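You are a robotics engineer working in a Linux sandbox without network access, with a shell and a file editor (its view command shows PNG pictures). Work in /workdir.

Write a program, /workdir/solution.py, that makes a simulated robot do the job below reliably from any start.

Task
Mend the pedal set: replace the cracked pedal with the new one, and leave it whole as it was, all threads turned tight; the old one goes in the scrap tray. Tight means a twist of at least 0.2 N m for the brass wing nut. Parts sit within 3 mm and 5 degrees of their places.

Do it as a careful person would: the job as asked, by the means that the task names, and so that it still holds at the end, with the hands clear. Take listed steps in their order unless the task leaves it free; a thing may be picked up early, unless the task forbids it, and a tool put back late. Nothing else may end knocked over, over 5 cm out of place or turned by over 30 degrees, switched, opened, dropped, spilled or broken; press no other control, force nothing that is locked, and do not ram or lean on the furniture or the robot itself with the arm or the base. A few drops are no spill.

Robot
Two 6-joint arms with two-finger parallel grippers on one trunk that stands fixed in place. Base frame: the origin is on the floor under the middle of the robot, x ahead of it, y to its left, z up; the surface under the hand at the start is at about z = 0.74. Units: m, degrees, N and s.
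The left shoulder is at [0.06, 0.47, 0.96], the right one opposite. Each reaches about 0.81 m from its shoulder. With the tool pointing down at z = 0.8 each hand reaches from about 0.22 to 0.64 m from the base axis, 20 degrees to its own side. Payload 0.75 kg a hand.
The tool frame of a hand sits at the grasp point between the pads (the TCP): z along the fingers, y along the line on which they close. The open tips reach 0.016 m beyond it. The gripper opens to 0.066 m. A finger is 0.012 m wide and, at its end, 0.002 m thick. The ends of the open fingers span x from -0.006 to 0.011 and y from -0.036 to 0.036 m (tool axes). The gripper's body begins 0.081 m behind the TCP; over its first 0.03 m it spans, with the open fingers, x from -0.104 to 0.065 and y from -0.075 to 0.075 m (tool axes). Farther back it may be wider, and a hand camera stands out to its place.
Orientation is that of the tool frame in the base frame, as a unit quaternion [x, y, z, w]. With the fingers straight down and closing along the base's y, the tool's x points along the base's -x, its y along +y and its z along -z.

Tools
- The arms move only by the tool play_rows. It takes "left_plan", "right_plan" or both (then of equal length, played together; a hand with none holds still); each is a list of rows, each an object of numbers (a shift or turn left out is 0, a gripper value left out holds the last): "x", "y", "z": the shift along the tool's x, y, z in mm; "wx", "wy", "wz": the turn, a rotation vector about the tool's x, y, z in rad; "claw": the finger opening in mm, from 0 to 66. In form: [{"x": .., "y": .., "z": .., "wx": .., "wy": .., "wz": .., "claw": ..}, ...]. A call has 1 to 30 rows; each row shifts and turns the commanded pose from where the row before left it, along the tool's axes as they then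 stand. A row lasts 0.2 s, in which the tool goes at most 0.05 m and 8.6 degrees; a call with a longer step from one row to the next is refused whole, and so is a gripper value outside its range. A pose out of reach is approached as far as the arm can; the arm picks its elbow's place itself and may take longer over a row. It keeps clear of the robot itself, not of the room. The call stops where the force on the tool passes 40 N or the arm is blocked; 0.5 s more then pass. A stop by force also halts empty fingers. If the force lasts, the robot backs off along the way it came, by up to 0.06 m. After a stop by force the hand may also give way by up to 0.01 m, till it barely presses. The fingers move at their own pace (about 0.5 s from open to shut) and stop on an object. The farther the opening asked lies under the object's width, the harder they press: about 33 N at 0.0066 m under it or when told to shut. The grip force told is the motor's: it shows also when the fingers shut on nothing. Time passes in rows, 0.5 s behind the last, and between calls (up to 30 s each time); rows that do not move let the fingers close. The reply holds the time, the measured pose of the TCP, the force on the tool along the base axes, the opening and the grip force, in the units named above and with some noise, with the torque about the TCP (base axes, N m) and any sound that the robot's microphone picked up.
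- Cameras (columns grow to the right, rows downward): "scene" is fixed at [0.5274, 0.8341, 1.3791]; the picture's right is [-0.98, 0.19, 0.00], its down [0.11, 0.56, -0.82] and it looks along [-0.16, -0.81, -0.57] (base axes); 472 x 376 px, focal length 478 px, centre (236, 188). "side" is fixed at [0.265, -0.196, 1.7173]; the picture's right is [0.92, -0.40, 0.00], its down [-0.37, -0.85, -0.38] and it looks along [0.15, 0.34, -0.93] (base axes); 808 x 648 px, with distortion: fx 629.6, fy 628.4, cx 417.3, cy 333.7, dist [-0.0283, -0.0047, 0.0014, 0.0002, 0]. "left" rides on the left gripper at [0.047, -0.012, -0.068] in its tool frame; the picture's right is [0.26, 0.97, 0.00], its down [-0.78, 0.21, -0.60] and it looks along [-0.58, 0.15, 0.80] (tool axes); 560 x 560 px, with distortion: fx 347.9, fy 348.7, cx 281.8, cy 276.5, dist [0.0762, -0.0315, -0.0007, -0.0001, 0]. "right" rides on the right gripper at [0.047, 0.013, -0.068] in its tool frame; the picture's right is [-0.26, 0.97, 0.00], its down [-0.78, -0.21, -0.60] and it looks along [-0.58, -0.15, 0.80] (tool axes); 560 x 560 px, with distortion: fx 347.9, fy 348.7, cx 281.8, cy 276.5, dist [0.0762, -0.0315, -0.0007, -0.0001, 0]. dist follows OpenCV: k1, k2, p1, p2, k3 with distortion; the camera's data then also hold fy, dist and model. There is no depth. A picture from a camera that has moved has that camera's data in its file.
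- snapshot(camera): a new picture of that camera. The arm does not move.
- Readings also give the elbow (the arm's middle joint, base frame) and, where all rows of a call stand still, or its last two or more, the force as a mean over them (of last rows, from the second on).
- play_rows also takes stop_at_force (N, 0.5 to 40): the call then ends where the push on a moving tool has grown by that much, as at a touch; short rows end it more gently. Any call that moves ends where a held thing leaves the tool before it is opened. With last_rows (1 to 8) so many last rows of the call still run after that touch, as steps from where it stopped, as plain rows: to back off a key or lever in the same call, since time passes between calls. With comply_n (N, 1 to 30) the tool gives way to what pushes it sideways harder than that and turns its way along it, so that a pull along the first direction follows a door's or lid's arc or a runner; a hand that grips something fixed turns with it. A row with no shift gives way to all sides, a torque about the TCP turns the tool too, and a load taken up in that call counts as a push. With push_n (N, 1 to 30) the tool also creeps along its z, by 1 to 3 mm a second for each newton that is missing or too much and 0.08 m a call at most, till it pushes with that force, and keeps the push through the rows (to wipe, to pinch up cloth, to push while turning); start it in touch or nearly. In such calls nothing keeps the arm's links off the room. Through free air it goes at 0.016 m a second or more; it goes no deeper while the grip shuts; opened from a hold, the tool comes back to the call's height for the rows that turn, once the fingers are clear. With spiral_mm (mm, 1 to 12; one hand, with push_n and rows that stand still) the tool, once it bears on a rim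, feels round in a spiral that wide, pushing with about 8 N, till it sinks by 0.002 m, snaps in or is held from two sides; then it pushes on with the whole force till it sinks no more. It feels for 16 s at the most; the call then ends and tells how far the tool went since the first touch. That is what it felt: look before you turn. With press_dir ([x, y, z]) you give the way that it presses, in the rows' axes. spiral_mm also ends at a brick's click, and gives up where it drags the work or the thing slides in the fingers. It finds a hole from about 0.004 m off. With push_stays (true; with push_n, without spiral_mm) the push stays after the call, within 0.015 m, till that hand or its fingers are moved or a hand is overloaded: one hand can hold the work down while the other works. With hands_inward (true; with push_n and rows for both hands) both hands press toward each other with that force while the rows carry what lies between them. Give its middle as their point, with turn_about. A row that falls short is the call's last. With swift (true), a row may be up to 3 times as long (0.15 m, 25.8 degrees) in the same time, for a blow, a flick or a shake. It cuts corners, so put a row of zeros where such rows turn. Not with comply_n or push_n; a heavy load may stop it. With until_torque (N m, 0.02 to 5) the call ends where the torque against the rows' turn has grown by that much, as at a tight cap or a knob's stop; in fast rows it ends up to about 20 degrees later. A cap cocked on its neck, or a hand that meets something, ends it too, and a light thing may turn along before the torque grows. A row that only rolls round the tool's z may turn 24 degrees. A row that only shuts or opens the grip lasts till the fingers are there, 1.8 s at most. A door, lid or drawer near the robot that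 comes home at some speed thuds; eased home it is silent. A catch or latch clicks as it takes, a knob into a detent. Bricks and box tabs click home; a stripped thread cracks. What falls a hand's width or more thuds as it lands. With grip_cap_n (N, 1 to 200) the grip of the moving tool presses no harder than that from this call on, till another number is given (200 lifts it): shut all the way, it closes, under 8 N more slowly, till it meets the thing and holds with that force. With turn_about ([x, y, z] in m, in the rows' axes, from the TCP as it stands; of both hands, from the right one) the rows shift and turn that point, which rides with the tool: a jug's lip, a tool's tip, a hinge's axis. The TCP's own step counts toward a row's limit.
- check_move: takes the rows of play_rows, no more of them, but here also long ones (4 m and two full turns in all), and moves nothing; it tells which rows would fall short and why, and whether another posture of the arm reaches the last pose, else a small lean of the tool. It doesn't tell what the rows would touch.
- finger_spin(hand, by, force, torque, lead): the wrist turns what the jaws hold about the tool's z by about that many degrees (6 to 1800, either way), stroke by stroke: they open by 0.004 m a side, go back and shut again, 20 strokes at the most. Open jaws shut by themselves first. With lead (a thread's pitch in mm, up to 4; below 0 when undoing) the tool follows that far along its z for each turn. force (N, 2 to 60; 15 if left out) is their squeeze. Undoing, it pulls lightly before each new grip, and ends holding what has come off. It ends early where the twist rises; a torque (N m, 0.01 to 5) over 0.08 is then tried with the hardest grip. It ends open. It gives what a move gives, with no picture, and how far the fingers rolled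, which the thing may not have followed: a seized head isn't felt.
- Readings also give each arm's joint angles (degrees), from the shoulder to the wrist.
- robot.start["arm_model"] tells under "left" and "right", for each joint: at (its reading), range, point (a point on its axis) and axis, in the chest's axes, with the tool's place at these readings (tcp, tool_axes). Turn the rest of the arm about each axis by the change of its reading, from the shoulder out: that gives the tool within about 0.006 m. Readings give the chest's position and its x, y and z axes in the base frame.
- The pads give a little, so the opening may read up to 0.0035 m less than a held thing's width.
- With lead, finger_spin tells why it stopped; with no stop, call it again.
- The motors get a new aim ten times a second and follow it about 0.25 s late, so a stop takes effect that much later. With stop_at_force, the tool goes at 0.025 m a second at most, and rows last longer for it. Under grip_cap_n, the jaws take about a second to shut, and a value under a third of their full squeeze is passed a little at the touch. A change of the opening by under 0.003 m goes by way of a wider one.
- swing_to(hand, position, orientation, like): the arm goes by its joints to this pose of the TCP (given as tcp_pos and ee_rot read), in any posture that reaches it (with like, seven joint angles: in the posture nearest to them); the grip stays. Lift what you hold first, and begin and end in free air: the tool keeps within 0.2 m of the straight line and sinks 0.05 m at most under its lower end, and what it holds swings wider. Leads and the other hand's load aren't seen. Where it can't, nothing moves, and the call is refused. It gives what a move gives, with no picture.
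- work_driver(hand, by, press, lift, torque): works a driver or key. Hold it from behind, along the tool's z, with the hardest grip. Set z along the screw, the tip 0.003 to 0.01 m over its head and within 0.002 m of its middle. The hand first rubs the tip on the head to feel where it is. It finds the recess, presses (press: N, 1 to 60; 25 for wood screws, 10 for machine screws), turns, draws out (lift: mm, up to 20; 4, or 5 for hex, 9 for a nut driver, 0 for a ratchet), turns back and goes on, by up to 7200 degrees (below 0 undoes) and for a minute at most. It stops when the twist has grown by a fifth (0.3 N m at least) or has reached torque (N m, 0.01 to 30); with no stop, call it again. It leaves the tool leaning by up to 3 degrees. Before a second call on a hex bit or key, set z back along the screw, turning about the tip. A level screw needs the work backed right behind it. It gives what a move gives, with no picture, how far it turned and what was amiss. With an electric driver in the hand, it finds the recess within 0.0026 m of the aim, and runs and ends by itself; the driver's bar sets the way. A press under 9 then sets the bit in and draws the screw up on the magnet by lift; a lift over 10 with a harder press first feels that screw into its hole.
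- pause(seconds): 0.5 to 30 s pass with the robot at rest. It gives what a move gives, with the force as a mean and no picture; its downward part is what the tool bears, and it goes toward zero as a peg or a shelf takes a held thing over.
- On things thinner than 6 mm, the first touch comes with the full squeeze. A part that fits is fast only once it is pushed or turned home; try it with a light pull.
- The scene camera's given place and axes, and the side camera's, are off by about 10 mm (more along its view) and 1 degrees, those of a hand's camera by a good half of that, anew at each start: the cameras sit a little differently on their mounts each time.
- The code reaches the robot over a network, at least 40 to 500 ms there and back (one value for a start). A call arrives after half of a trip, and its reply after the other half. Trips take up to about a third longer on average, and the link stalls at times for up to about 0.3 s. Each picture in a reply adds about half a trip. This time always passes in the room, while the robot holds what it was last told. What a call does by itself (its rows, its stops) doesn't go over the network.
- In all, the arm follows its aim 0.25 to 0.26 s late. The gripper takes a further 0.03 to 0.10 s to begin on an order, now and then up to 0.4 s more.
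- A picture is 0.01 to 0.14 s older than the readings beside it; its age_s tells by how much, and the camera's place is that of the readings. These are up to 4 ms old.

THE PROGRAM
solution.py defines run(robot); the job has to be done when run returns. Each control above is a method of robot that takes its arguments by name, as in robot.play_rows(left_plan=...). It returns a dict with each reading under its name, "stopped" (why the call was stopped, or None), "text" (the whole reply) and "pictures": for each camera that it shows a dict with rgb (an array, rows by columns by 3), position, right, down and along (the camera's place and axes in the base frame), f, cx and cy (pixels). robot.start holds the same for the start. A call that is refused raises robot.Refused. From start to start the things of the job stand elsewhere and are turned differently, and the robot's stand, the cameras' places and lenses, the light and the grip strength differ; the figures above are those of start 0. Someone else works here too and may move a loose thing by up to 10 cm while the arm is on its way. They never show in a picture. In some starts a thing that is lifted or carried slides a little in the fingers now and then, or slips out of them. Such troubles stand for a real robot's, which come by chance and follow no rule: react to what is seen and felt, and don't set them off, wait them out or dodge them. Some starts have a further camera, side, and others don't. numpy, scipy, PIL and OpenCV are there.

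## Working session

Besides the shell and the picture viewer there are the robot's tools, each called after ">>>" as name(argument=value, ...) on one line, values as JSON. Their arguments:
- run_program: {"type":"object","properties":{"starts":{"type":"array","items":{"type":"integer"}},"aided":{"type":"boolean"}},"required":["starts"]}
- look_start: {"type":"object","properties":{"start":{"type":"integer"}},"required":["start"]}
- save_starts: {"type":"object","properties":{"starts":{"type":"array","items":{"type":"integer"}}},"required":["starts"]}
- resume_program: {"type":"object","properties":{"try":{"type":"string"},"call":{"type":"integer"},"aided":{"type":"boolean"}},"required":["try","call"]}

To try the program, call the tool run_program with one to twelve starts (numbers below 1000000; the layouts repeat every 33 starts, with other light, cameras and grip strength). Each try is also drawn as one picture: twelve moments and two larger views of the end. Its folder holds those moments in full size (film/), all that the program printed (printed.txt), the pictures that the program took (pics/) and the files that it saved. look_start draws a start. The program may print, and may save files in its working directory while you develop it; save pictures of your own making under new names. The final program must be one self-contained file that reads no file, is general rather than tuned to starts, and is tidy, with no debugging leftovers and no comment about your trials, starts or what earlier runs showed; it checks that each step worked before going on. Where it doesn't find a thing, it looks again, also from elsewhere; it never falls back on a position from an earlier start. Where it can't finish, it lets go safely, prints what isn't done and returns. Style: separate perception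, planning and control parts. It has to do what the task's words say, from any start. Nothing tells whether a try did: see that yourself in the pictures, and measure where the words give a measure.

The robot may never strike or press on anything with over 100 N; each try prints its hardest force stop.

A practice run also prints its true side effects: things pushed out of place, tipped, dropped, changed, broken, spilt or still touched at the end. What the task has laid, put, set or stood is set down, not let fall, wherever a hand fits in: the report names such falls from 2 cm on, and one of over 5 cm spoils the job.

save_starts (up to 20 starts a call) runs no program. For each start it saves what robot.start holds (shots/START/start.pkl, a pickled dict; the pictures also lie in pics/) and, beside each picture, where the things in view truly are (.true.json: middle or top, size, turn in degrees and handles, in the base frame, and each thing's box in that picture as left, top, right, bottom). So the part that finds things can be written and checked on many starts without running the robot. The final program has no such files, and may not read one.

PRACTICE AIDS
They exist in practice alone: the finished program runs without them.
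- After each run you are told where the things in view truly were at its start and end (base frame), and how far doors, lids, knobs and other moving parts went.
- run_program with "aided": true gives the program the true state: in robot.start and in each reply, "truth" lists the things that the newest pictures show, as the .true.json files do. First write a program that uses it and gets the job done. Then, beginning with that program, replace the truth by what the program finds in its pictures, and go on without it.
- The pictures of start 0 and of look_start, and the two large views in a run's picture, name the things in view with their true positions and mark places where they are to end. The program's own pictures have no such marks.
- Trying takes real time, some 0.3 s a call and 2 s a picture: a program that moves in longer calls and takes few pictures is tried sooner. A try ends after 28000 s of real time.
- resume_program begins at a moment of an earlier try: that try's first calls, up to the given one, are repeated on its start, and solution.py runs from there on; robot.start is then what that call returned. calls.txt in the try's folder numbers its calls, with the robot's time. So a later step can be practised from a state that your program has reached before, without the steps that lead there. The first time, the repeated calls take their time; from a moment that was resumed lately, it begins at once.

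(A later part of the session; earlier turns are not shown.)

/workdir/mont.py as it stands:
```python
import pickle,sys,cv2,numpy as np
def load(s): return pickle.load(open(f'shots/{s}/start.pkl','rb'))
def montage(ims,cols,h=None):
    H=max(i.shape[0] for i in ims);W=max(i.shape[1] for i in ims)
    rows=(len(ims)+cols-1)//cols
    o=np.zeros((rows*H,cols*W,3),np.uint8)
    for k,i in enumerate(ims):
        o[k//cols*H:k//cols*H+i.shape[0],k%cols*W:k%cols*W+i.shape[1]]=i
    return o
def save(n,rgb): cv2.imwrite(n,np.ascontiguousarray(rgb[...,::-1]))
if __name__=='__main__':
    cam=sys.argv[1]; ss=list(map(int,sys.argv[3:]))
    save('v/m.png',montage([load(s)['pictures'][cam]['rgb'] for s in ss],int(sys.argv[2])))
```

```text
truly, at the end (base frame, m): pedal housing middle [0.346, 0.071, 0.783], turned -70.0 degrees; left pedal middle [0.296, 0.123, 0.779], turned -69.0 degrees; middle pedal middle [0.318, 0.061, 0.779], turned -71.0 degrees; new pedal middle [0.34, -0.002, 0.779], turned -71.0 degrees; keeper bar middle [0.388, 0.068, 0.801], turned -70.0 degrees; housing cover middle [0.307, 0.079, 0.829], turned -95.0 degrees; brass wing nut middle [0.515, 0.377, 0.749], turned 89.0 degrees; brass wing nut middle [0.475, -0.099, 0.749], turned 0.0 degrees; cracked pedal middle [0.429, -0.25, 0.754], turned -90.0 degrees; brass scrap top [0.427, -0.252, 0.744], turned -90.0 degrees; felt hammer head middle [0.339, 0.515, 0.779], turned -90.0 degrees; white mailer left front ear middle [0.268, -0.514, 0.741], turned to -0.0 degrees (shut 90.0, open 0.0); white mailer left wall top middle [0.355, -0.475, 0.741], turned to 0.0 degrees (shut 90.0, open 0.0); white mailer left inner wall middle [0.355, -0.443, 0.741], turned to 0.0 degrees (shut 90.0, open 0.0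); felt hammer head middle [0.339, 0.611, 0.779], turned -90.0 degrees; white mailer left outer wall middle [0.355, -0.507, 0.741], turned to -0.0 degrees (shut 90.0, open 0.0)
truly, parts that move: white mailer left front ear turns from 90 (shut) to 0 (open) degrees: -0 at the start, -0 to -0 on the way, -0 at the end; white mailer left wall top turns from 90 (shut) to 0 (open) degrees: 0 at the start, 0 to 0 on the way, 0 at the end; white mailer left inner wall turns from 90 (shut) to 0 (open) degrees: 0 at the start, 0 to 0 on the way, 0 at the end; white mailer left outer wall turns from 90 (shut) to 0 (open) degrees: -0 at the start, -0 to -0 on the way, -0 at the end; white mailer left back ear turns from 90 (shut) to 0 (open) degrees: 0 at the start, 0 to 0 on the way, 0 at the end; white mailer front wall turns from 90 (shut) to 0 (open) degrees: 0 at the start, 0 to 0 on the way, 0 at the end
again: the bar is not where it should be
again: the bar does not go in
again: the cover does not go in
Stopped: the cover has jammed. Not done: put in the cover; screw on the left nut; screw on the right nut; slide the pedal set back to where it stood.

start 69: the program ran to its end; ended at 1979 s after 1088 calls; force stops 0; side effects: none; picture: runs/044_start69/film.png
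truly, at the start (base frame, m): pedal housing middle [0.428, 0.1, 0.783], turned -70.0 degrees; left pedal middle [0.377, 0.153, 0.779], turned -70.0 degrees; middle pedal middle [0.4, 0.09, 0.779], turned -70.0 degrees; new pedal middle [0.54, -0.176, 0.75], turned 39.0 degrees; housing cover middle [0.428, 0.1, 0.815], turned -70.0 degrees; brass wing nut middle [0.414, 0.193, 0.822], turned -70.0 degrees; brass wing nut middle [0.476, 0.02, 0.822], turned -70.0 degrees; cracked pedal middle [0.422, 0.028, 0.779], turned -70.0 degrees; brass scrap top [0.477, -0.352, 0.744], turned -90.0 degrees; felt hammer head middle [0.389, 0.415, 0.779], turned -90.0 degrees; felt hammer head middle [0.389, 0.447, 0.779], turned -90.0 degrees; hammer rest rail middle [0.482, 0.342, 0.748], turned -1.0 degrees; scrap tray middle [0.477, -0.352, 0.754], turned -90.0 degrees; felt hammer head middle [0.389, 0.479, 0.779], turned -90.0 degrees; felt hammer head middle [0.389, 0.511, 0.779], turned -90.0 degrees
truly, at the end (base frame, m): pedal housing middle [0.424, 0.097, 0.783], turned -70.0 degrees; left pedal middle [0.373, 0.15, 0.779], turned -70.0 degrees; middle pedal middle [0.396, 0.086, 0.779], turned -70.0 degrees; new pedal middle [0.419, 0.023, 0.779], turned -70.0 degrees; housing cover middle [0.425, 0.097, 0.815], turned -70.0 degrees; brass wing nut middle [0.41, 0.19, 0.822], turned -136.0 degrees; brass wing nut middle [0.473, 0.017, 0.822], turned 135.0 degrees; cracked pedal middle [0.478, -0.352, 0.754], turned -90.0 degrees; brass scrap top [0.477, -0.353, 0.744], turned -90.0 degrees; felt hammer head middle [0.389, 0.447, 0.779], turned -90.0 degrees; felt hammer head middle [0.389, 0.479, 0.779], turned -90.0 degrees; felt hammer head middle [0.389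, 0.511, 0.779], turned -90.0 degrees; felt hammer head middle [0.389, 0.415, 0.779], turned -90.0 degrees; felt hammer head middle [0.389, 0.543, 0.779], turned -90.0 degrees; felt hammer head middle [0.389, 0.575, 0.779], turned -90.0 degrees; head rack middle [0.385, 0.495, 0.761], turned -90.0 degrees
truly, parts that move: white mailer left inner wall turns from 90 (shut) to 0 (open) degrees: 0 at the start, 0 to 0 on the way, 0 at the end; white mailer left front ear turns from 90 (shut) to 0 (open) degrees: -0 at the start, -0 to -0 on the way, -0 at the end; white mailer left wall top turns from 90 (shut) to 0 (open) degrees: 0 at the start, 0 to 0 on the way, 0 at the end; white mailer left outer wall turns from 90 (shut) to 0 (open) degrees: -0 at the start, -0 to -0 on the way, -0 at the end; white mailer left back ear turns from 90 (shut) to 0 (open) degrees: 0 at the start, 0 to 0 on the way, 0 at the end; white mailer front wall turns from 90 (shut) to 0 (open) degrees: 0 at the start, 0 to 0 on the way, 0 at the end
again: the housing has not got to its place
The pedal set is mended, and the cracked pedal is in the scrap tray.

start 70: the program ran to its end; ended at 1566 s after 900 calls; force stops 0; side effects: none; picture: runs/044_start70/film.png
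truly, at the start (base frame, m): pedal housing middle [0.434, 0.152, 0.783], turned -68.0 degrees; left pedal middle [0.381, 0.202, 0.779], turned -68.0 degrees; middle pedal middle [0.406, 0.14, 0.779], turned -68.0 degrees; new pedal middle [0.442, -0.088, 0.75], turned -112.0 degrees; housing cover middle [0.434, 0.152, 0.815], turned -68.0 degrees; brass wing nut middle [0.416, 0.244, 0.822], turned -68.0 degrees; brass wing nut middle [0.485, 0.073, 0.822], turned -68.0 degrees; cracked pedal middle [0.431, 0.079, 0.779], turned -68.0 degrees; brass scrap top [0.427, -0.252, 0.744], turned -90.0 degrees; hammer rest rail middle [0.432, 0.442, 0.748], turned -1.0 degrees; scrap tray middle [0.427, -0.252, 0.754], turned -90.0 degrees; felt hammer head middle [0.339, 0.515, 0.779], turned -90.0 degrees; felt hammer head middle [0.339, 0.547, 0.779], turned -90.0 degrees; felt hammer head middle [0.339, 0.579, 0.779], turned -90.0 degrees; felt hammer head middle [0.339, 0.611, 0.779], turned -90.0 degrees; head rack middle [0.335, 0.595, 0.761], turned -90.0 degrees
truly, at the end (base frame, m): pedal housing middle [0.433, 0.152, 0.783], turned -68.0 degrees; left pedal middle [0.38, 0.203, 0.779], turned -68.0 degrees; middle pedal middle [0.406, 0.141, 0.779], turned -68.0 degrees; new pedal middle [0.43, 0.079, 0.779], turned -69.0 degrees; housing cover middle [0.433, 0.152, 0.815], turned -68.0 degrees; brass wing nut middle [0.415, 0.244, 0.822], turned 4.0 degrees; brass wing nut middle [0.485, 0.073, 0.822], turned 152.0 degrees; cracked pedal middle [0.427, -0.251, 0.754], turned -90.0 degrees; brass scrap top [0.427, -0.252, 0.744], turned -90.0 degrees; felt hammer head middle [0.339, 0.515, 0.779], turned -90.0 degrees; felt hammer head middle [0.339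, 0.547, 0.779], turned -90.0 degrees; felt hammer head middle [0.339, 0.579, 0.779], turned -90.0 degrees; white mailer left wall top middle [0.355, -0.475, 0.741], turned to 0.0 degrees (shut 90.0, open 0.0); white mailer left inner wall middle [0.355, -0.443, 0.741], turned to 0.0 degrees (shut 90.0, open 0.0); felt hammer head middle [0.339, 0.611, 0.779], turned -90.0 degrees; white mailer left front ear middle [0.268, -0.514, 0.741], turned to -0.0 degrees (shut 90.0, open 0.0)
truly, parts that move: white mailer left front ear turns from 90 (shut) to 0 (open) degrees: -0 at the start, -0 to -0 on the way, -0 at the end; white mailer left wall top turns from 90 (shut) to 0 (open) degrees: 0 at the start, 0 to 0 on the way, 0 at the end; white mailer left inner wall turns from 90 (shut) to 0 (open) degrees: 0 at the start, 0 to 0 on the way, 0 at the end; white mailer left outer wall turns from 90 (shut) to 0 (open) degrees: -0 at the start, -0 to -0 on the way, -0 at the end; white mailer left back ear turns from 90 (shut) to 0 (open) degrees: 0 at the start, 0 to 0 on the way, 0 at the end; white mailer front wall turns from 90 (shut) to 0 (open) degrees: 0 at the start, 0 to 0 on the way, 0 at the end
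again: the cover is not where it should be
The pedal set is mended, and the cracked pedal is in the scrap tray.

start 71: the program ran to its end; ended at 1862 s after 927 calls; force stops 0; side effects: none; picture: runs/044_start71/film.png
truly, at the start (base frame, m): pedal housing middle [0.502, 0.134, 0.783], turned -76.0 degrees; left pedal middle [0.457, 0.191, 0.779], turned -76.0 degrees; middle pedal middle [0.473, 0.127, 0.779], turned -76.0 degrees; new pedal middle [0.373, -0.079, 0.75], turned -80.0 degrees; housing cover middle [0.502, 0.134, 0.815], turned -76.0 degrees; brass wing nut middle [0.498, 0.227, 0.822], turned -76.0 degrees; brass wing nut middle [0.542, 0.049, 0.822], turned -76.0 degrees; cracked pedal middle [0.489, 0.062, 0.779], turned -76.0 degrees; brass scrap top [0.427, -0.252, 0.744], turned -90.0 degrees; scrap tray middle [0.427, -0.252, 0.754], turned -90.0 degrees; hammer rest rail middle [0.432, 0.442, 0.748], turned -1.0 degrees; felt hammer head middle [0.339, 0.515, 0.779], turned -90.0 degrees; felt hammer head middle [0.339, 0.547, 0.779], turned -90.0 degrees; felt hammer head middle [0.339, 0.579, 0.779], turned -90.0 degrees; leaflet middle [0.733, 0.138, 0.873], turned -88.0 degrees; white mailer left inner wall middle [0.355, -0.443, 0.741], turned to 0.0 degrees (shut 90.0, open 0.0)
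truly, at the end (base frame, m): pedal housing middle [0.501, 0.132, 0.783], turned -76.0 degrees; left pedal middle [0.456, 0.189, 0.779], turned -76.0 degrees; middle pedal middle [0.472, 0.125, 0.779], turned -76.0 degrees; new pedal middle [0.489, 0.059, 0.779], turned -76.0 degrees; housing cover middle [0.502, 0.132, 0.815], turned -76.0 degrees; brass wing nut middle [0.497, 0.225, 0.822], turned 68.0 degrees; brass wing nut middle [0.541, 0.047, 0.822], turned 74.0 degrees; cracked pedal middle [0.427, -0.25, 0.754], turned -89.0 degrees; brass scrap top [0.427, -0.252, 0.744], turned -90.0 degrees; felt hammer head middle [0.339, 0.515, 0.779], turned -90.0 degrees; felt hammer head middle [0.339, 0.547, 0.779], turned -90.0 degrees; felt hammer head middle [0.339, 0.579, 0.779], turned -90.0 degrees; white mailer left wall top middle [0.355, -0.475, 0.741], turned to 0.0 degrees (shut 90.0, open 0.0); white mailer left front ear middle [0.268, -0.514, 0.741], turned to -0.0 degrees (shut 90.0, open 0.0); white mailer left inner wall middle [0.355, -0.443, 0.741], turned to 0.0 degrees (shut 90.0, open 0.0); white mailer left outer wall middle [0.355, -0.507, 0.741], turned to -0.0 degrees (shut 90.0, open 0.0)
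truly, parts that move: white mailer left inner wall turns from 90 (shut) to 0 (open) degrees: 0 at the start, 0 to 0 on the way, 0 at the end; white mailer left wall top turns from 90 (shut) to 0 (open) degrees: 0 at the start, 0 to 0 on the way, 0 at the end; white mailer left front ear turns from 90 (shut) to 0 (open) degrees: -0 at the start, -0 to -0 on the way, -0 at the end; white mailer left outer wall turns from 90 (shut) to 0 (open) degrees: -0 at the start, -0 to -0 on the way, -0 at the end; white mailer left back ear turns from 90 (shut) to 0 (open) degrees: 0 at the start, 0 to 0 on the way, 0 at the end; white mailer front wall turns from 90 (shut) to 0 (open) degrees: 0 at the start, 0 to 0 on the way, 0 at the end
again: the cover is not where it should be
The pedal set is mended, and the cracked pedal is in the scrap tray.

start 72: the program ran to its end; ended at 1606 s after 894 calls; force stops 0; side effects: none; picture: runs/044_start72/film.png
truly, at the start (base frame, m): pedal housing middle [0.449, 0.031, 0.783], turned -120.0 degrees; left pedal middle [0.456, 0.103, 0.779], turned -120.0 degrees; middle pedal middle [0.423, 0.045, 0.779], turned -120.0 degrees; new pedal middle [0.47, -0.21, 0.75], turned -106.0 degrees; housing cover middle [0.45, 0.03, 0.815], turned -120.0 degrees; brass wing nut middle [0.511, 0.102, 0.822], turned -120.0 degrees; brass wing nut middle [0.42, -0.058, 0.822], turned -120.0 degrees; cracked pedal middle [0.391, -0.012, 0.779], turned -120.0 degrees; brass scrap top [0.477, -0.352, 0.744], turned -90.0 degrees; hammer rest rail middle [0.482, 0.342, 0.748], turned -1.0 degrees; felt hammer head middle [0.389, 0.415, 0.779], turned -90.0 degrees; felt hammer head middle [0.389, 0.447, 0.779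], turned -90.0 degrees; scrap tray middle [0.477, -0.352, 0.754], turned -90.0 degrees; felt hammer head middle [0.389, 0.479, 0.779], turned -90.0 degrees; head rack middle [0.385, 0.495, 0.761], turned -90.0 degrees; felt hammer head middle [0.389, 0.511, 0.779], turned -90.0 degrees
truly, at the end (base frame, m): pedal housing middle [0.45, 0.03, 0.783], turned -119.0 degrees; left pedal middle [0.456, 0.103, 0.779], turned -119.0 degrees; middle pedal middle [0.424, 0.044, 0.779], turned -119.0 degrees; new pedal middle [0.392, -0.013, 0.779], turned -120.0 degrees; housing cover middle [0.451, 0.03, 0.815], turned -119.0 degrees; brass wing nut middle [0.511, 0.101, 0.822], turned -76.0 degrees; brass wing nut middle [0.421, -0.059, 0.822], turned -153.0 degrees; cracked pedal middle [0.479, -0.353, 0.754], turned -90.0 degrees; brass scrap top [0.477, -0.352, 0.744], turned -90.0 degrees; felt hammer head middle [0.389, 0.447, 0.779], turned -90.0 degrees; felt hammer head middle [0.389, 0.479, 0.779], turned -90.0 degrees; felt hammer head middle [0.389, 0.511, 0.779], turned -90.0 degrees; felt hammer head middle [0.389, 0.415, 0.779], turned -90.0 degrees; felt hammer head middle [0.389, 0.543, 0.779], turned -90.0 degrees; felt hammer head middle [0.389, 0.575, 0.779], turned -90.0 degrees; head rack middle [0.385, 0.495, 0.761], turned -90.0 degrees
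truly, parts that move: white mailer left inner wall turns from 90 (shut) to 0 (open) degrees: 0 at the start, 0 to 0 on the way, 0 at the end; white mailer left front ear turns from 90 (shut) to 0 (open) degrees: -0 at the start, -0 to -0 on the way, -0 at the end; white mailer left wall top turns from 90 (shut) to 0 (open) degrees: 0 at the start, 0 to 0 on the way, 0 at the end; white mailer left outer wall turns from 90 (shut) to 0 (open) degrees: -0 at the start, -0 to -0 on the way, -0 at the end; white mailer left back ear turns from 90 (shut) to 0 (open) degrees: 0 at the start, 0 to 0 on the way, 0 at the end; white mailer front wall turns from 90 (shut) to 0 (open) degrees: 0 at the start, 0 to 0 on the way, 0 at the end
The pedal set is mended, and the cracked pedal is in the scrap tray.

start 73: the program ran to its end; ended at 1645 s after 967 calls; force stops 0; side effects: none; picture: runs/044_start73/film.png
truly, at the start (base frame, m): pedal housing middle [0.464, 0.279, 0.783], turned -146.0 degrees; left pedal middle [0.503, 0.34, 0.779], turned -146.0 degrees; middle pedal middle [0.448, 0.303, 0.779], turned -146.0 degrees; new pedal middle [0.522, 0.039, 0.75], turned -74.0 degrees; housing cover middle [0.465, 0.278, 0.815], turned -146.0 degrees; brass wing nut middle [0.551, 0.314, 0.822], turned -146.0 degrees; brass wing nut middle [0.398, 0.212, 0.822], turned -146.0 degrees; cracked pedal middle [0.393, 0.267, 0.779], turned -146.0 degrees; brass scrap top [0.477, -0.202, 0.744], turned -90.0 degrees; felt hammer head middle [0.389, 0.565, 0.779], turned -90.0 degrees; felt hammer head middle [0.389, 0.597, 0.779], turned -90.0 degrees; hammer rest rail middle [0.482, 0.492, 0.748], turned -1.0 degrees; scrap tray middle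 [0.477, -0.202, 0.754], turned -90.0 degrees; felt hammer head middle [0.389, 0.629, 0.779], turned -90.0 degrees; felt hammer head middle [0.389, 0.661, 0.779], turned -90.0 degrees; head rack middle [0.385, 0.645, 0.761], turned -90.0 degrees
truly, at the end (base frame, m): pedal housing middle [0.466, 0.278, 0.783], turned -146.0 degrees; left pedal middle [0.505, 0.34, 0.779], turned -146.0 degrees; middle pedal middle [0.45, 0.303, 0.779], turned -146.0 degrees; new pedal middle [0.394, 0.266, 0.779], turned -146.0 degrees; housing cover middle [0.467, 0.278, 0.815], turned -146.0 degrees; brass wing nut middle [0.553, 0.314, 0.822], turned 74.0 degrees; brass wing nut middle [0.399, 0.212, 0.822], turned -122.0 degrees; cracked pedal middle [0.479, -0.202, 0.754], turned -90.0 degrees; brass scrap top [0.477, -0.202, 0.744], turned -90.0 degrees; white mailer left front ear middle [0.318, -0.464, 0.741], turned to -0.0 degrees (shut 90.0, open 0.0); felt hammer head middle [0.389, 0.565, 0.779], turned -90.0 degrees; felt hammer head middle [0.389, 0.597, 0.779], turned -90.0 degrees; white mailer left outer wall middle [0.405, -0.457, 0.741], turned to -0.0 degrees (shut 90.0, open 0.0); white mailer left wall top middle [0.405, -0.425, 0.741], turned to 0.0 degrees (shut 90.0, open 0.0); white mailer front wall middle [0.317, -0.58, 0.741], turned to 0.0 degrees (shut 90.0, open 0.0); white mailer left inner wall middle [0.405, -0.393, 0.741], turned to 0.0 degrees (shut 90.0, open 0.0)
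truly, parts that move: white mailer left front ear turns from 90 (shut) to 0 (open) degrees: -0 at the start, -0 to -0 on the way, -0 at the end; white mailer left outer wall turns from 90 (shut) to 0 (open) degrees: -0 at the start, -0 to -0 on the way, -0 at the end; white mailer left wall top turns from 90 (shut) to 0 (open) degrees: 0 at the start, 0 to 0 on the way, 0 at the end; white mailer front wall turns from 90 (shut) to 0 (open) degrees: 0 at the start, 0 to 0 on the way, 0 at the end; white mailer left inner wall turns from 90 (shut) to 0 (open) degrees: 0 at the start, 0 to 0 on the way, 0 at the end; white mailer left back ear turns from 90 (shut) to 0 (open) degrees: 0 at the start, 0 to 0 on the way, 0 at the end
again: the right nut was not where it had been
again: the cover was not where it had been
The pedal set is mended, and the cracked pedal is in the scrap tray.

start 74: the program ran to its end; ended at 1768 s after 1034 calls; force stops 0; side effects: none; picture: runs/044_start74/film.png
truly, at the start (base frame, m): pedal housing middle [0.539, 0.15, 0.783], turned -84.0 degrees; left pedal middle [0.503, 0.213, 0.779], turned -84.0 degrees; middle pedal middle [0.51, 0.147, 0.779], turned -84.0 degrees; new pedal middle [0.542, -0.055, 0.75], turned -103.0 degrees; housing cover middle [0.539, 0.15, 0.815], turned -84.0 degrees; brass wing nut middle [0.548, 0.244, 0.822], turned -84.0 degrees; brass wing nut middle [0.567, 0.06, 0.822], turned -84.0 degrees; cracked pedal middle [0.516, 0.081, 0.779], turned -84.0 degrees; brass scrap top [0.55, -0.214, 0.744], turned 81.0 degrees; felt hammer head middle [0.439, 0.465, 0.779], turned -90.0 degrees; scrap tray middle [0.55, -0.214, 0.754], turned 81.0 degrees; felt hammer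 head middle [0.439, 0.497, 0.779], turned -90.0 degrees; hammer rest rail middle [0.532, 0.392, 0.748], turned -1.0 degrees; felt hammer head middle [0.439, 0.529, 0.779], turned -90.0 degrees; felt hammer head middle [0.439, 0.561, 0.779], turned -90.0 degrees; head rack middle [0.435, 0.545, 0.761], turned -90.0 degrees
truly, at the end (base frame, m): pedal housing middle [0.538, 0.15, 0.783], turned -85.0 degrees; left pedal middle [0.503, 0.213, 0.779], turned -84.0 degrees; middle pedal middle [0.508, 0.147, 0.779], turned -85.0 degrees; new pedal middle [0.514, 0.081, 0.779], turned -85.0 degrees; housing cover middle [0.539, 0.149, 0.815], turned -85.0 degrees; brass wing nut middle [0.548, 0.243, 0.822], turned -142.0 degrees; brass wing nut middle [0.565, 0.06, 0.822], turned -61.0 degrees; cracked pedal middle [0.55, -0.213, 0.754], turned -100.0 degrees; brass scrap top [0.55, -0.214, 0.744], turned 81.0 degrees; felt hammer head middle [0.439, 0.497, 0.779], turned -90.0 degrees; felt hammer head middle [0.439, 0.465, 0.779], turned -90.0 degrees; felt hammer head middle [0.439, 0.529, 0.779], turned -90.0 degrees; felt hammer head middle [0.439, 0.561, 0.779], turned -90.0 degrees; white mailer left front ear middle [0.368, -0.564, 0.741], turned to -0.0 degrees (shut 90.0, open 0.0); felt hammer head middle [0.439, 0.593, 0.779], turned -90.0 degrees; head rack middle [0.435, 0.545, 0.761], turned -90.0 degrees
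truly, parts that move: white mailer left front ear turns from 90 (shut) to 0 (open) degrees: -0 at the start, -0 to -0 on the way, -0 at the end; white mailer left inner wall turns from 90 (shut) to 0 (open) degrees: 0 at the start, 0 to 0 on the way, 0 at the end; white mailer left wall top turns from 90 (shut) to 0 (open) degrees: 0 at the start, 0 to 0 on the way, 0 at the end; white mailer left outer wall turns from 90 (shut) to 0 (open) degrees: -0 at the start, -0 to -0 on the way, -0 at the end; white mailer left back ear turns from 90 (shut) to 0 (open) degrees: 0 at the start, 0 to 0 on the way, 0 at the end; white mailer front wall turns from 90 (shut) to 0 (open) degrees: 0 at the start, 0 to 0 on the way, 0 at the end; white mailer back wall turns from 90 (shut) to 0 (open) degrees: -0 at the start, -0 to -0 on the way, -0 at the end
again: the fingers do not get round the new pedal
again: the cover is not where it should be
again: the fingers did not get the right nut
again: the right nut was not where it had been
The pedal set is mended, and the cracked pedal is in the scrap tray.

start 75: the program ran to its end; ended at 1665 s after 965 calls; force stops 0; side effects: none; picture: runs/044_start75/film.png
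truly, at the start (base frame, m): pedal housing middle [0.438, 0.132, 0.783], turned -134.0 degrees; left pedal middle [0.462, 0.2, 0.779], turned -134.0 degrees; middle pedal middle [0.416, 0.153, 0.779], turned -134.0 degrees; new pedal middle [0.368, -0.069, 0.75], turned -89.0 degrees; housing cover middle [0.438, 0.132, 0.815], turned -134.0 degrees; brass wing nut middle [0.515, 0.185, 0.822], turned -134.0 degrees; brass wing nut middle [0.387, 0.053, 0.822], turned -134.0 degrees; cracked pedal middle [0.37, 0.105, 0.779], turned -134.0 degrees; brass scrap top [0.427, -0.202, 0.744], turned -90.0 degrees; scrap tray middle [0.427, -0.202, 0.754], turned -90.0 degrees; hammer rest rail middle [0.432, 0.492, 0.748], turned -1.0 degrees; felt hammer head middle [0.339, 0.565, 0.779], turned -90.0 degrees; felt hammer head middle [0.339, 0.597, 0.779], turned -90.0 degrees
truly, at the end (base frame, m): pedal housing middle [0.436, 0.132, 0.783], turned -134.0 degrees; left pedal middle [0.461, 0.2, 0.779], turned -134.0 degrees; middle pedal middle [0.415, 0.153, 0.779], turned -134.0 degrees; new pedal middle [0.368, 0.104, 0.779], turned -134.0 degrees; housing cover middle [0.437, 0.131, 0.815], turned -134.0 degrees; brass wing nut middle [0.513, 0.185, 0.822], turned 149.0 degrees; brass wing nut middle [0.385, 0.053, 0.822], turned 46.0 degrees; cracked pedal middle [0.427, -0.202, 0.754], turned -90.0 degrees; felt hammer head middle [0.339, 0.565, 0.779], turned -90.0 degrees; felt hammer head middle [0.339, 0.597, 0.779], turned -90.0 degrees; white mailer left front ear middle [0.268, -0.464, 0.741], turned to -0.0 degrees (shut 90.0, open 0.0); white mailer left outer wall middle [0.355, -0.457, 0.741], turned to -0.0 degrees (shut 90.0, open 0.0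); white mailer left wall top middle [0.355, -0.425, 0.741], turned to 0.0 degrees (shut 90.0, open 0.0); felt hammer head middle [0.339, 0.629, 0.779], turned -90.0 degrees; white mailer left inner wall middle [0.355, -0.393, 0.741], turned to 0.0 degrees (shut 90.0, open 0.0); white mailer front wall middle [0.267, -0.58, 0.741], turned to 0.0 degrees (shut 90.0, open 0.0)
truly, parts that move: white mailer left outer wall turns from 90 (shut) to 0 (open) degrees: -0 at the start, -0 to -0 on the way, -0 at the end; white mailer left wall top turns from 90 (shut) to 0 (open) degrees: 0 at the start, 0 to 0 on the way, 0 at the end; white mailer left inner wall turns from 90 (shut) to 0 (open) degrees: 0 at the start, 0 to 0 on the way, 0 at the end; white mailer front wall turns from 90 (shut) to 0 (open) degrees: 0 at the start, 0 to 0 on the way, 0 at the end; white mailer left back ear turns from 90 (shut) to 0 (open) degrees: 0 at the start, 0 to 0 on the way, 0 at the end; white mailer back wall turns from 90 (shut) to 0 (open) degrees: -0 at the start, -0 to -0 on the way, -0 at the end; white mailer left lid wing turns from 90 (shut) to 0 (open) degrees: 0 at the start, 0 to 0 on the way, 0 at the end; white mailer left front ear turns from 90 (shut) to 0 (open) degrees: -0 at the start, -0 to -0 on the way, -0 at the end
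The pedal set is mended, and the cracked pedal is in the scrap tray.

start 76: the program ran to its end; ended at 1759 s after 928 calls; force stops 0; side effects: none; picture: runs/044_start76/film.png
truly, at the start (base frame, m): pedal housing middle [0.473, 0.098, 0.783], turned -55.0 degrees; left pedal middle [0.41, 0.135, 0.779], turned -55.0 degrees; middle pedal middle [0.449, 0.081, 0.779], turned -55.0 degrees; new pedal middle [0.449, -0.152, 0.75], turned -87.0 degrees; housing cover middle [0.473, 0.098, 0.815], turned -55.0 degrees; brass wing nut middle [0.434, 0.184, 0.822], turned -55.0 degrees; brass wing nut middle [0.541, 0.034, 0.822], turned -55.0 degrees; cracked pedal middle [0.487, 0.027, 0.779], turned -55.0 degrees; brass scrap top [0.527, -0.302, 0.744], turned -90.0 degrees; felt hammer head middle [0.439, 0.465, 0.779], turned -90.0 degrees; hammer rest rail middle [0.532, 0.392, 0.748], turned -1.0 degrees; felt hammer head middle [0.439, 0.497, 0.779], turned -90.0 degrees; scrap tray middle [0.527, -0.302, 0.754], turned -90.0 degrees; felt hammer head middle [0.439, 0.529, 0.779], turned -90.0 degrees; felt hammer head middle [0.439, 0.561, 0.779], turned -90.0 degrees; head rack middle [0.435, 0.545, 0.761], turned -90.0 degrees
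truly, at the end (base frame, m): pedal housing middle [0.473, 0.098, 0.783], turned -55.0 degrees; left pedal middle [0.411, 0.135, 0.779], turned -55.0 degrees; middle pedal middle [0.449, 0.08, 0.779], turned -55.0 degrees; new pedal middle [0.487, 0.026, 0.779], turned -55.0 degrees; housing cover middle [0.474, 0.098, 0.815], turned -55.0 degrees; brass wing nut middle [0.436, 0.183, 0.822], turned 180.0 degrees; brass wing nut middle [0.541, 0.033, 0.822], turned -83.0 degrees; cracked pedal middle [0.527, -0.303, 0.754], turned -90.0 degrees; brass scrap top [0.527, -0.302, 0.744], turned -90.0 degrees; felt hammer head middle [0.439, 0.497, 0.779], turned -90.0 degrees; felt hammer head middle [0.439, 0.465, 0.779], turned -90.0 degrees; felt hammer head middle [0.439, 0.529, 0.779], turned -90.0 degrees; felt hammer head middle [0.439, 0.561, 0.779], turned -90.0 degrees; white mailer left front ear middle [0.368, -0.564, 0.741], turned to -0.0 degrees (shut 90.0, open 0.0); felt hammer head middle [0.439, 0.593, 0.779], turned -90.0 degrees; head rack middle [0.435, 0.545, 0.761], turned -90.0 degrees
truly, parts that move: white mailer left front ear turns from 90 (shut) to 0 (open) degrees: -0 at the start, -0 to -0 on the way, -0 at the end; white mailer left inner wall turns from 90 (shut) to 0 (open) degrees: 0 at the start, 0 to 0 on the way, 0 at the end; white mailer left wall top turns from 90 (shut) to 0 (open) degrees: 0 at the start, 0 to 0 on the way, 0 at the end; white mailer left outer wall turns from 90 (shut) to 0 (open) degrees: -0 at the start, -0 to -0 on the way, -0 at the end; white mailer front wall turns from 90 (shut) to 0 (open) degrees: 0 at the start, 0 to 0 on the way, 0 at the end; white mailer left back ear turns from 90 (shut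) to 0 (open) degrees: 0 at the start, 0 to 0 on the way, 0 at the end
The pedal set is mended, and the cracked pedal is in the scrap tray.
```

```bash
cd /workdir; ls runs/044_start68/pics | grep png | tr '\n' ' ' | cut -c1-3000; echo; grep -v "play_rows$\|snapshot$" runs/044_start68/calls.txt | head -30; cat src/o_fitting.py
```

```text
000_left.png 000_right.png 000_scene.png 000_side.png 004_left.png 007_left.png 009_left.png 011_left.png 016_left.png 018_left.png 021_left.png 027_right.png 029_right.png 032_right.png 034_right.png 038_right.png 040_right.png 043_right.png 045_right.png 048_right.png 054_left.png 058_right.png 062_right.png 066_right.png 083_right.png 085_right.png 089_right.png 093_right.png 101_right.png 1043_left.png 1045_left.png 1048_left.png 1050_left.png 1052_left.png 1054_left.png 1056_left.png 1058_left.png 1060_left.png 1062_left.png 1064_left.png 1065_left.png 1067_left.png 1077_left.png 1079_left.png 107_left.png 1082_left.png 1097_left.png 1099_left.png 1101_left.png 1103_left.png 1113_left.png 1115_left.png 1118_left.png 1121_left.png 1124_left.png 1128_left.png 1130_left.png 1133_left.png 1135_left.png 1137_left.png 1140_left.png 1142_left.png 1145_left.png 1147_left.png 1149_left.png 1151_left.png 1154_left.png 1156_left.png 124_left.png 132_left.png 136_left.png 140_left.png 154_left.png 158_left.png 161_left.png 163_left.png 167_left.png 171_right.png 173_right.png 176_right.png 178_right.png 180_right.png 182_right.png 185_right.png 187_right.png 193_left.png 195_left.png 197_left.png 201_left.png 305_left.png 308_left.png 320_right.png 321_right.png 449_right.png 451_right.png 463_left.png 464_left.png 473_left.png 475_left.png 478_left.png 489_left.png 503_left.png 505_left.png 507_left.png 509_left.png 513_left.png 528_left.png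 531_left.png 545_right.png 547_right.png 551_right.png 563_right.png 565_right.png 567_right.png 569_right.png 577_right.png 579_right.png 581_right.png 585_right.png 596_right.png 598_right.png 600_right.png 604_right.png 613_right.png 620_right.png 623_right.png 628_left.png 630_left.png 633_left.png 643_left.png 645_left.png 648_left.png 657_left.png 659_left.png 662_left.png 665_left.png 669_left.png 674_left.png 677_left.png 679_left.png 681_left.png 682_left.png 725_left.png 727_left.png 730_left.png 733_left.png 736_left.png 740_left.png 743_left.png 745_left.png 746_left.png 750_left.png 759_left.png 761_left.png 764_left.png 772_left.png 774_left.png 776_left.png 779_left.png 788_left.png 790_left.png 794_left.png 797_left.png 800_left.png 803_left.png 806_left.png 808_left.png 810_left.png 811_left.png 841_left.png 843_left.png 846_left.png 849_left.png 852_left.png 860_left.png 862_left.png 864_left.png 866_left.png 868_left.png 871_left.png 873_left.png 874_left.png 883_left.png 885_left.png 891_left.png 896_left.png 898_left.png 901_left.png 914_left.png 916_left.png 918_left.png 983_left.png 984_left.png 

# ======================================================================================
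# Control: fitting parts into the housing
# ======================================================================================

# For each kind of part: the narrow places on its way down, each as the height over the bench at
# which it may catch and that at which it is through; and the points of its underside that may.
OVER_STUD = ((STUD_TOP, STUD_TOP - 0.003),)
GATES = {PEDAL: (((RIM_TOP, 0.053), (0.0435, 0.037)), [[0, -0.06, 0], [0, 0.06, 0]]),
         BAR: (OVER_STUD, [[-STUD_X, 0, 0], [STUD_X, 0, 0]]),
         COVER: (OVER_STUD, [[-STUD_X, PIVOT_Y, 0], [STUD_X, PIVOT_Y, 0]]),
         NUT: (OVER_STUD, [[0, 0, 0]])}
SEARCH = np.vstack([np.zeros((2, 2)), circle(0.0012, 6)[[0, 3, 1, 4, 2, 5]]])


def at_height(pose, height):
    return raised(pose, BENCH + height - pose[2, 3])


def load_height(arm):
    return arm.load_pose[2, 3] - BENCH


def aim(hands, arm):
    """With the part over its place, see anew how it is held and where the housing is."""
    scene, view = hands.scene, hands.look(arm)
    if arm.load != "cover":
        pose, fit = track([view], scene.kind("housing").shape, scene.poses["housing"], (8, 5, 3, 2))
        if DEBUG: print('  aim track share %.2f n %d' % (fit.share, fit.count), fit.x * 1e3, fit.spread * 1e3)
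        if fit.share > 0.6 and fit.count > 30:
            scene.poses["housing"] = pose
    if KINDS[arm.load] is NUT and (off := find_stud(view, scene.place(arm.load))) is not None:
        scene.poses["housing"] = shift(*off) @ scene.poses["housing"]


def rub(arm, goal, radius):
    """Move the part once round the goal, bearing lightly on what it has met."""
    T = at_height(goal, load_height(arm) - 0.001) @ inv(arm.held)
    arm.go_by([shift(*step) @ T for step in [*circle(radius, 8), (0, 0)]])


def peck(arm, goal, catch, through):
    """Lower the part at the goal, and where it catches rub it lightly round; True if it went."""
    arm.bring(at_height(goal, catch + 0.003), within=0.0007, step=0.004)
    if DEBUG: print('   above', untwist(inv(at_height(goal, catch)) @ arm.load_pose) * 1e3)
    arm.strain[:] = 0
    arm.bring(at_height(goal, through - 0.002), step=0.002)
    for radius in (0.0015, 0.0025):
        if DEBUG: print('     at', untwist(inv(at_height(goal, catch)) @ arm.load_pose) * 1e3, arm.force)
        if load_height(arm) >= through:
            rub(arm, goal, radius)
    if load_height(arm) >= through:
        arm.relax()
    return load_height(arm) < through


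def swing_in(hands, arm, goal, catch, ends):
    """Make sure that a long part has not caught at one end; swing that end until it drops in."""
    span, depth, swings = norm(np.subtract(*ends)), 0.0075, [0.0045, 0.0035, 0.0025, 0.0025]
    while True:
        arm.bring(at_height(goal, catch - depth), step=0.002)
        hands.look(arm)
        heights = apply(arm.load_pose, ends)[:, 2] - BENCH - catch
        if DEBUG: print('   ends', heights * 1e3, arm.force)
        if heights.max() < -0.007 or not swings:
            return heights.max() < -0.007
        if np.ptp(heights) < 0.006 and depth < 0.011:
            depth = 0.011
            continue
        pivot, turn = shift(*ends[heights.argmin()]), swings.pop() / span
        arm.go_by([at_height(goal, catch - 0.006) @ pivot @ level(0, 0, 0, side * turn)
                   @ inv(pivot) @ inv(arm.held) for side in (0, 1, -1, 0)], step=0.0006)


def lower_home(arm, goal):
    """Lower a part that is in its guides to the goal, or as far as it goes easily."""
    radii = [0.0025, 0.0015]
    for _ in range(12):
        left, before = arm.load_pose[2, 3] - goal[2, 3], arm.pose
        if left < 0.001:
            break
        step = min(left + 0.0015, 0.01 if left < 0.03 else 0.005)
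        arm.go(raised(before, -step), step=0.003)
        if DEBUG: print('   down %.1f' % (1e3 * (arm.load_pose[2, 3] - goal[2, 3])), arm.force)
        if before[2, 3] - arm.pose[2, 3] < max(0.0005, step - 0.005, step / 4):
            if left < 0.004 or not radii:
                break
            rub(arm, goal, radii.pop())


def insert(hands, arm, offset):
    """Bring the held part to a pose `offset` from its place; True if it got there.

    A part that has swivelled much between the fingers is not tried.
    """
    scene, name = hands.scene, arm.load
    gates, points = GATES[KINDS[name]]
    over = gates[0][0] + (0.034 if KINDS[name] is NUT else 0.016)

    def passes(gate):
        if not any(peck(arm, shift(*aside) @ seat, *gate) for aside in SEARCH):
            return False
        return gate != gates[0] or len(points) == 1 or swing_in(hands, arm, seat, gate[0], points)

    hands.carry(arm, at_height(scene.place(name) @ offset, over))
    for _ in range(3):
        aim(hands, arm)
        if -arm.held[2, 2] < np.cos(rad(12)):
            break
        seat = scene.place(name) @ offset
        if all(map(passes, gates)):
            lower_home(arm, seat)
            hands.look(arm)
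            off = apply(arm.load_pose, points) - apply(seat, points)
            if DEBUG: print('   home', off.ravel() * 1e3)
            above, beside = off[:, 2], abs(off[:, :2])
            if above.mean() < 0.004 and above.max() < 0.006 and beside.max() < 0.0065:
                scene.seated.add(name)
                scene.askew[name] = offset
                return True
        hands.ease_up(arm, BENCH + over)
    return False


def in_bearing(hands, arm, name):
    """Whether the pins of a pedal below the hand show in the groove of the bearing blocks."""
    scene, view = hands.scene, hands.look(arm)
    if (pose := hands.sight(view, "housing", scene.poses["housing"])) is not None:
        scene.poses["housing"] = pose
    seat = inv(view.tool) @ scene.place(name)
    seen = by_pins(view, seat)
    return seen is not None and norm((seen - seat)[:3, 3]) < 0.003
```

View /workdir/runs/044_start68/film.png

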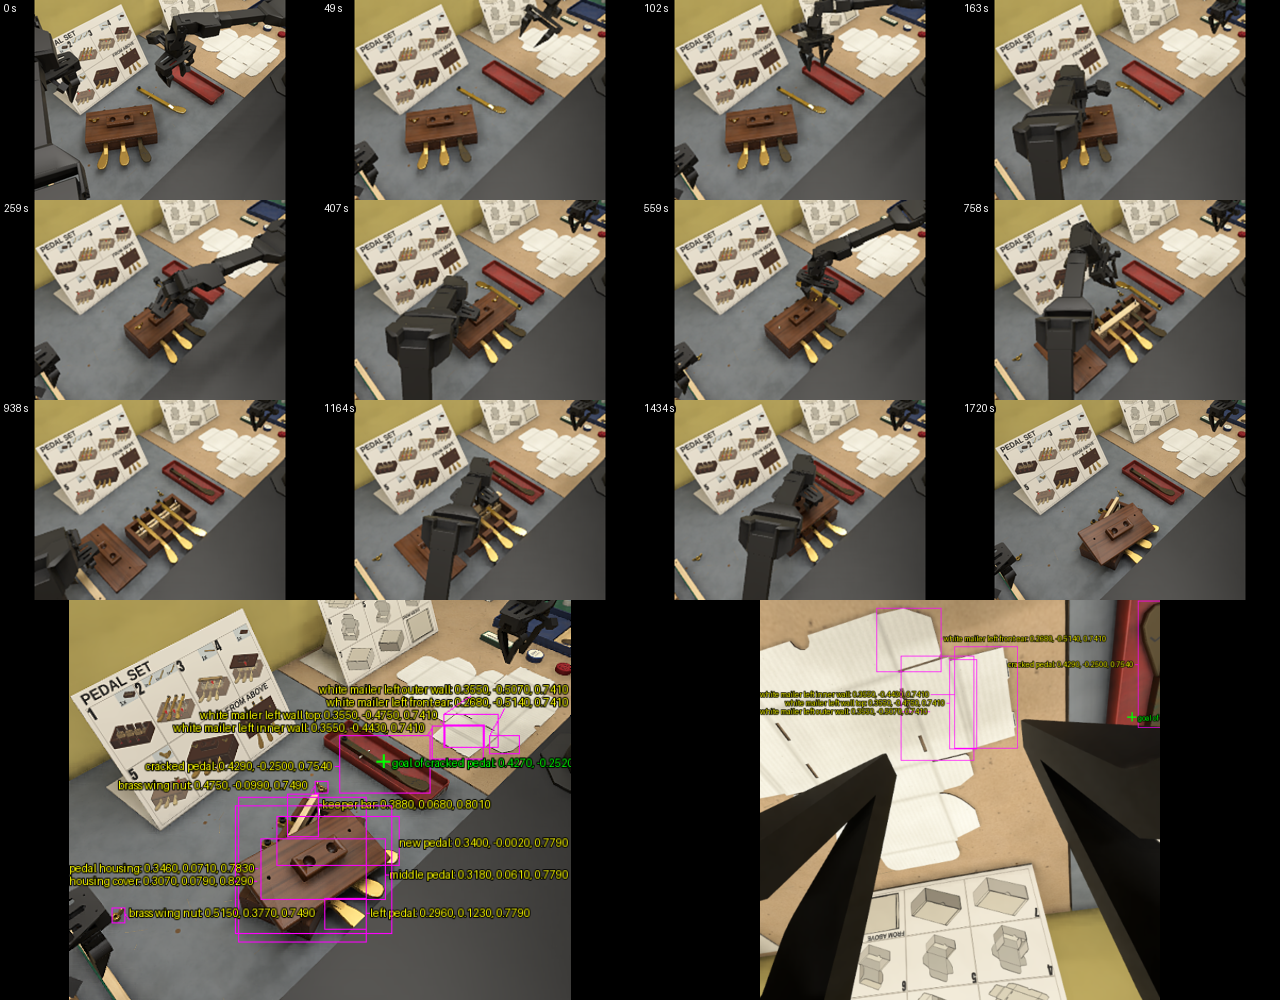

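```bash
cd /workdir; cat > pv.py <<'E'
# pv.py scale run_dir first last
import sys,glob,cv2,numpy as np
from mont import montage,save,load
z=float(sys.argv[1]); d=sys.argv[2]; a,b=int(sys.argv[3]),int(sys.argv[4]); ims=[]
fs=sorted((int(f.split('/')[-1].split('_')[0]),f) for f in glob.glob(d+'/pics/*_[lr]*.png'))
for n,f in fs:
    if a<=n<=b:
        im=cv2.resize(cv2.imread(f)[...,::-1],None,fx=z,fy=z,interpolation=cv2.INTER_AREA).copy(); cv2.putText(im,str(n),(4,14),0,.5,(0,255,0),1); ims.append(im)
save('v/m.png',montage(ims,max(1,int(1600/ims[0].shape[1]))))
E
python3 pv.py 0.4 runs/044_start68 625 780; cp v/m.png v/a.png; python3 pv.py 0.4 runs/044_start68 781 990; cp v/m.png v/b.png
```

```text
(no output)
```

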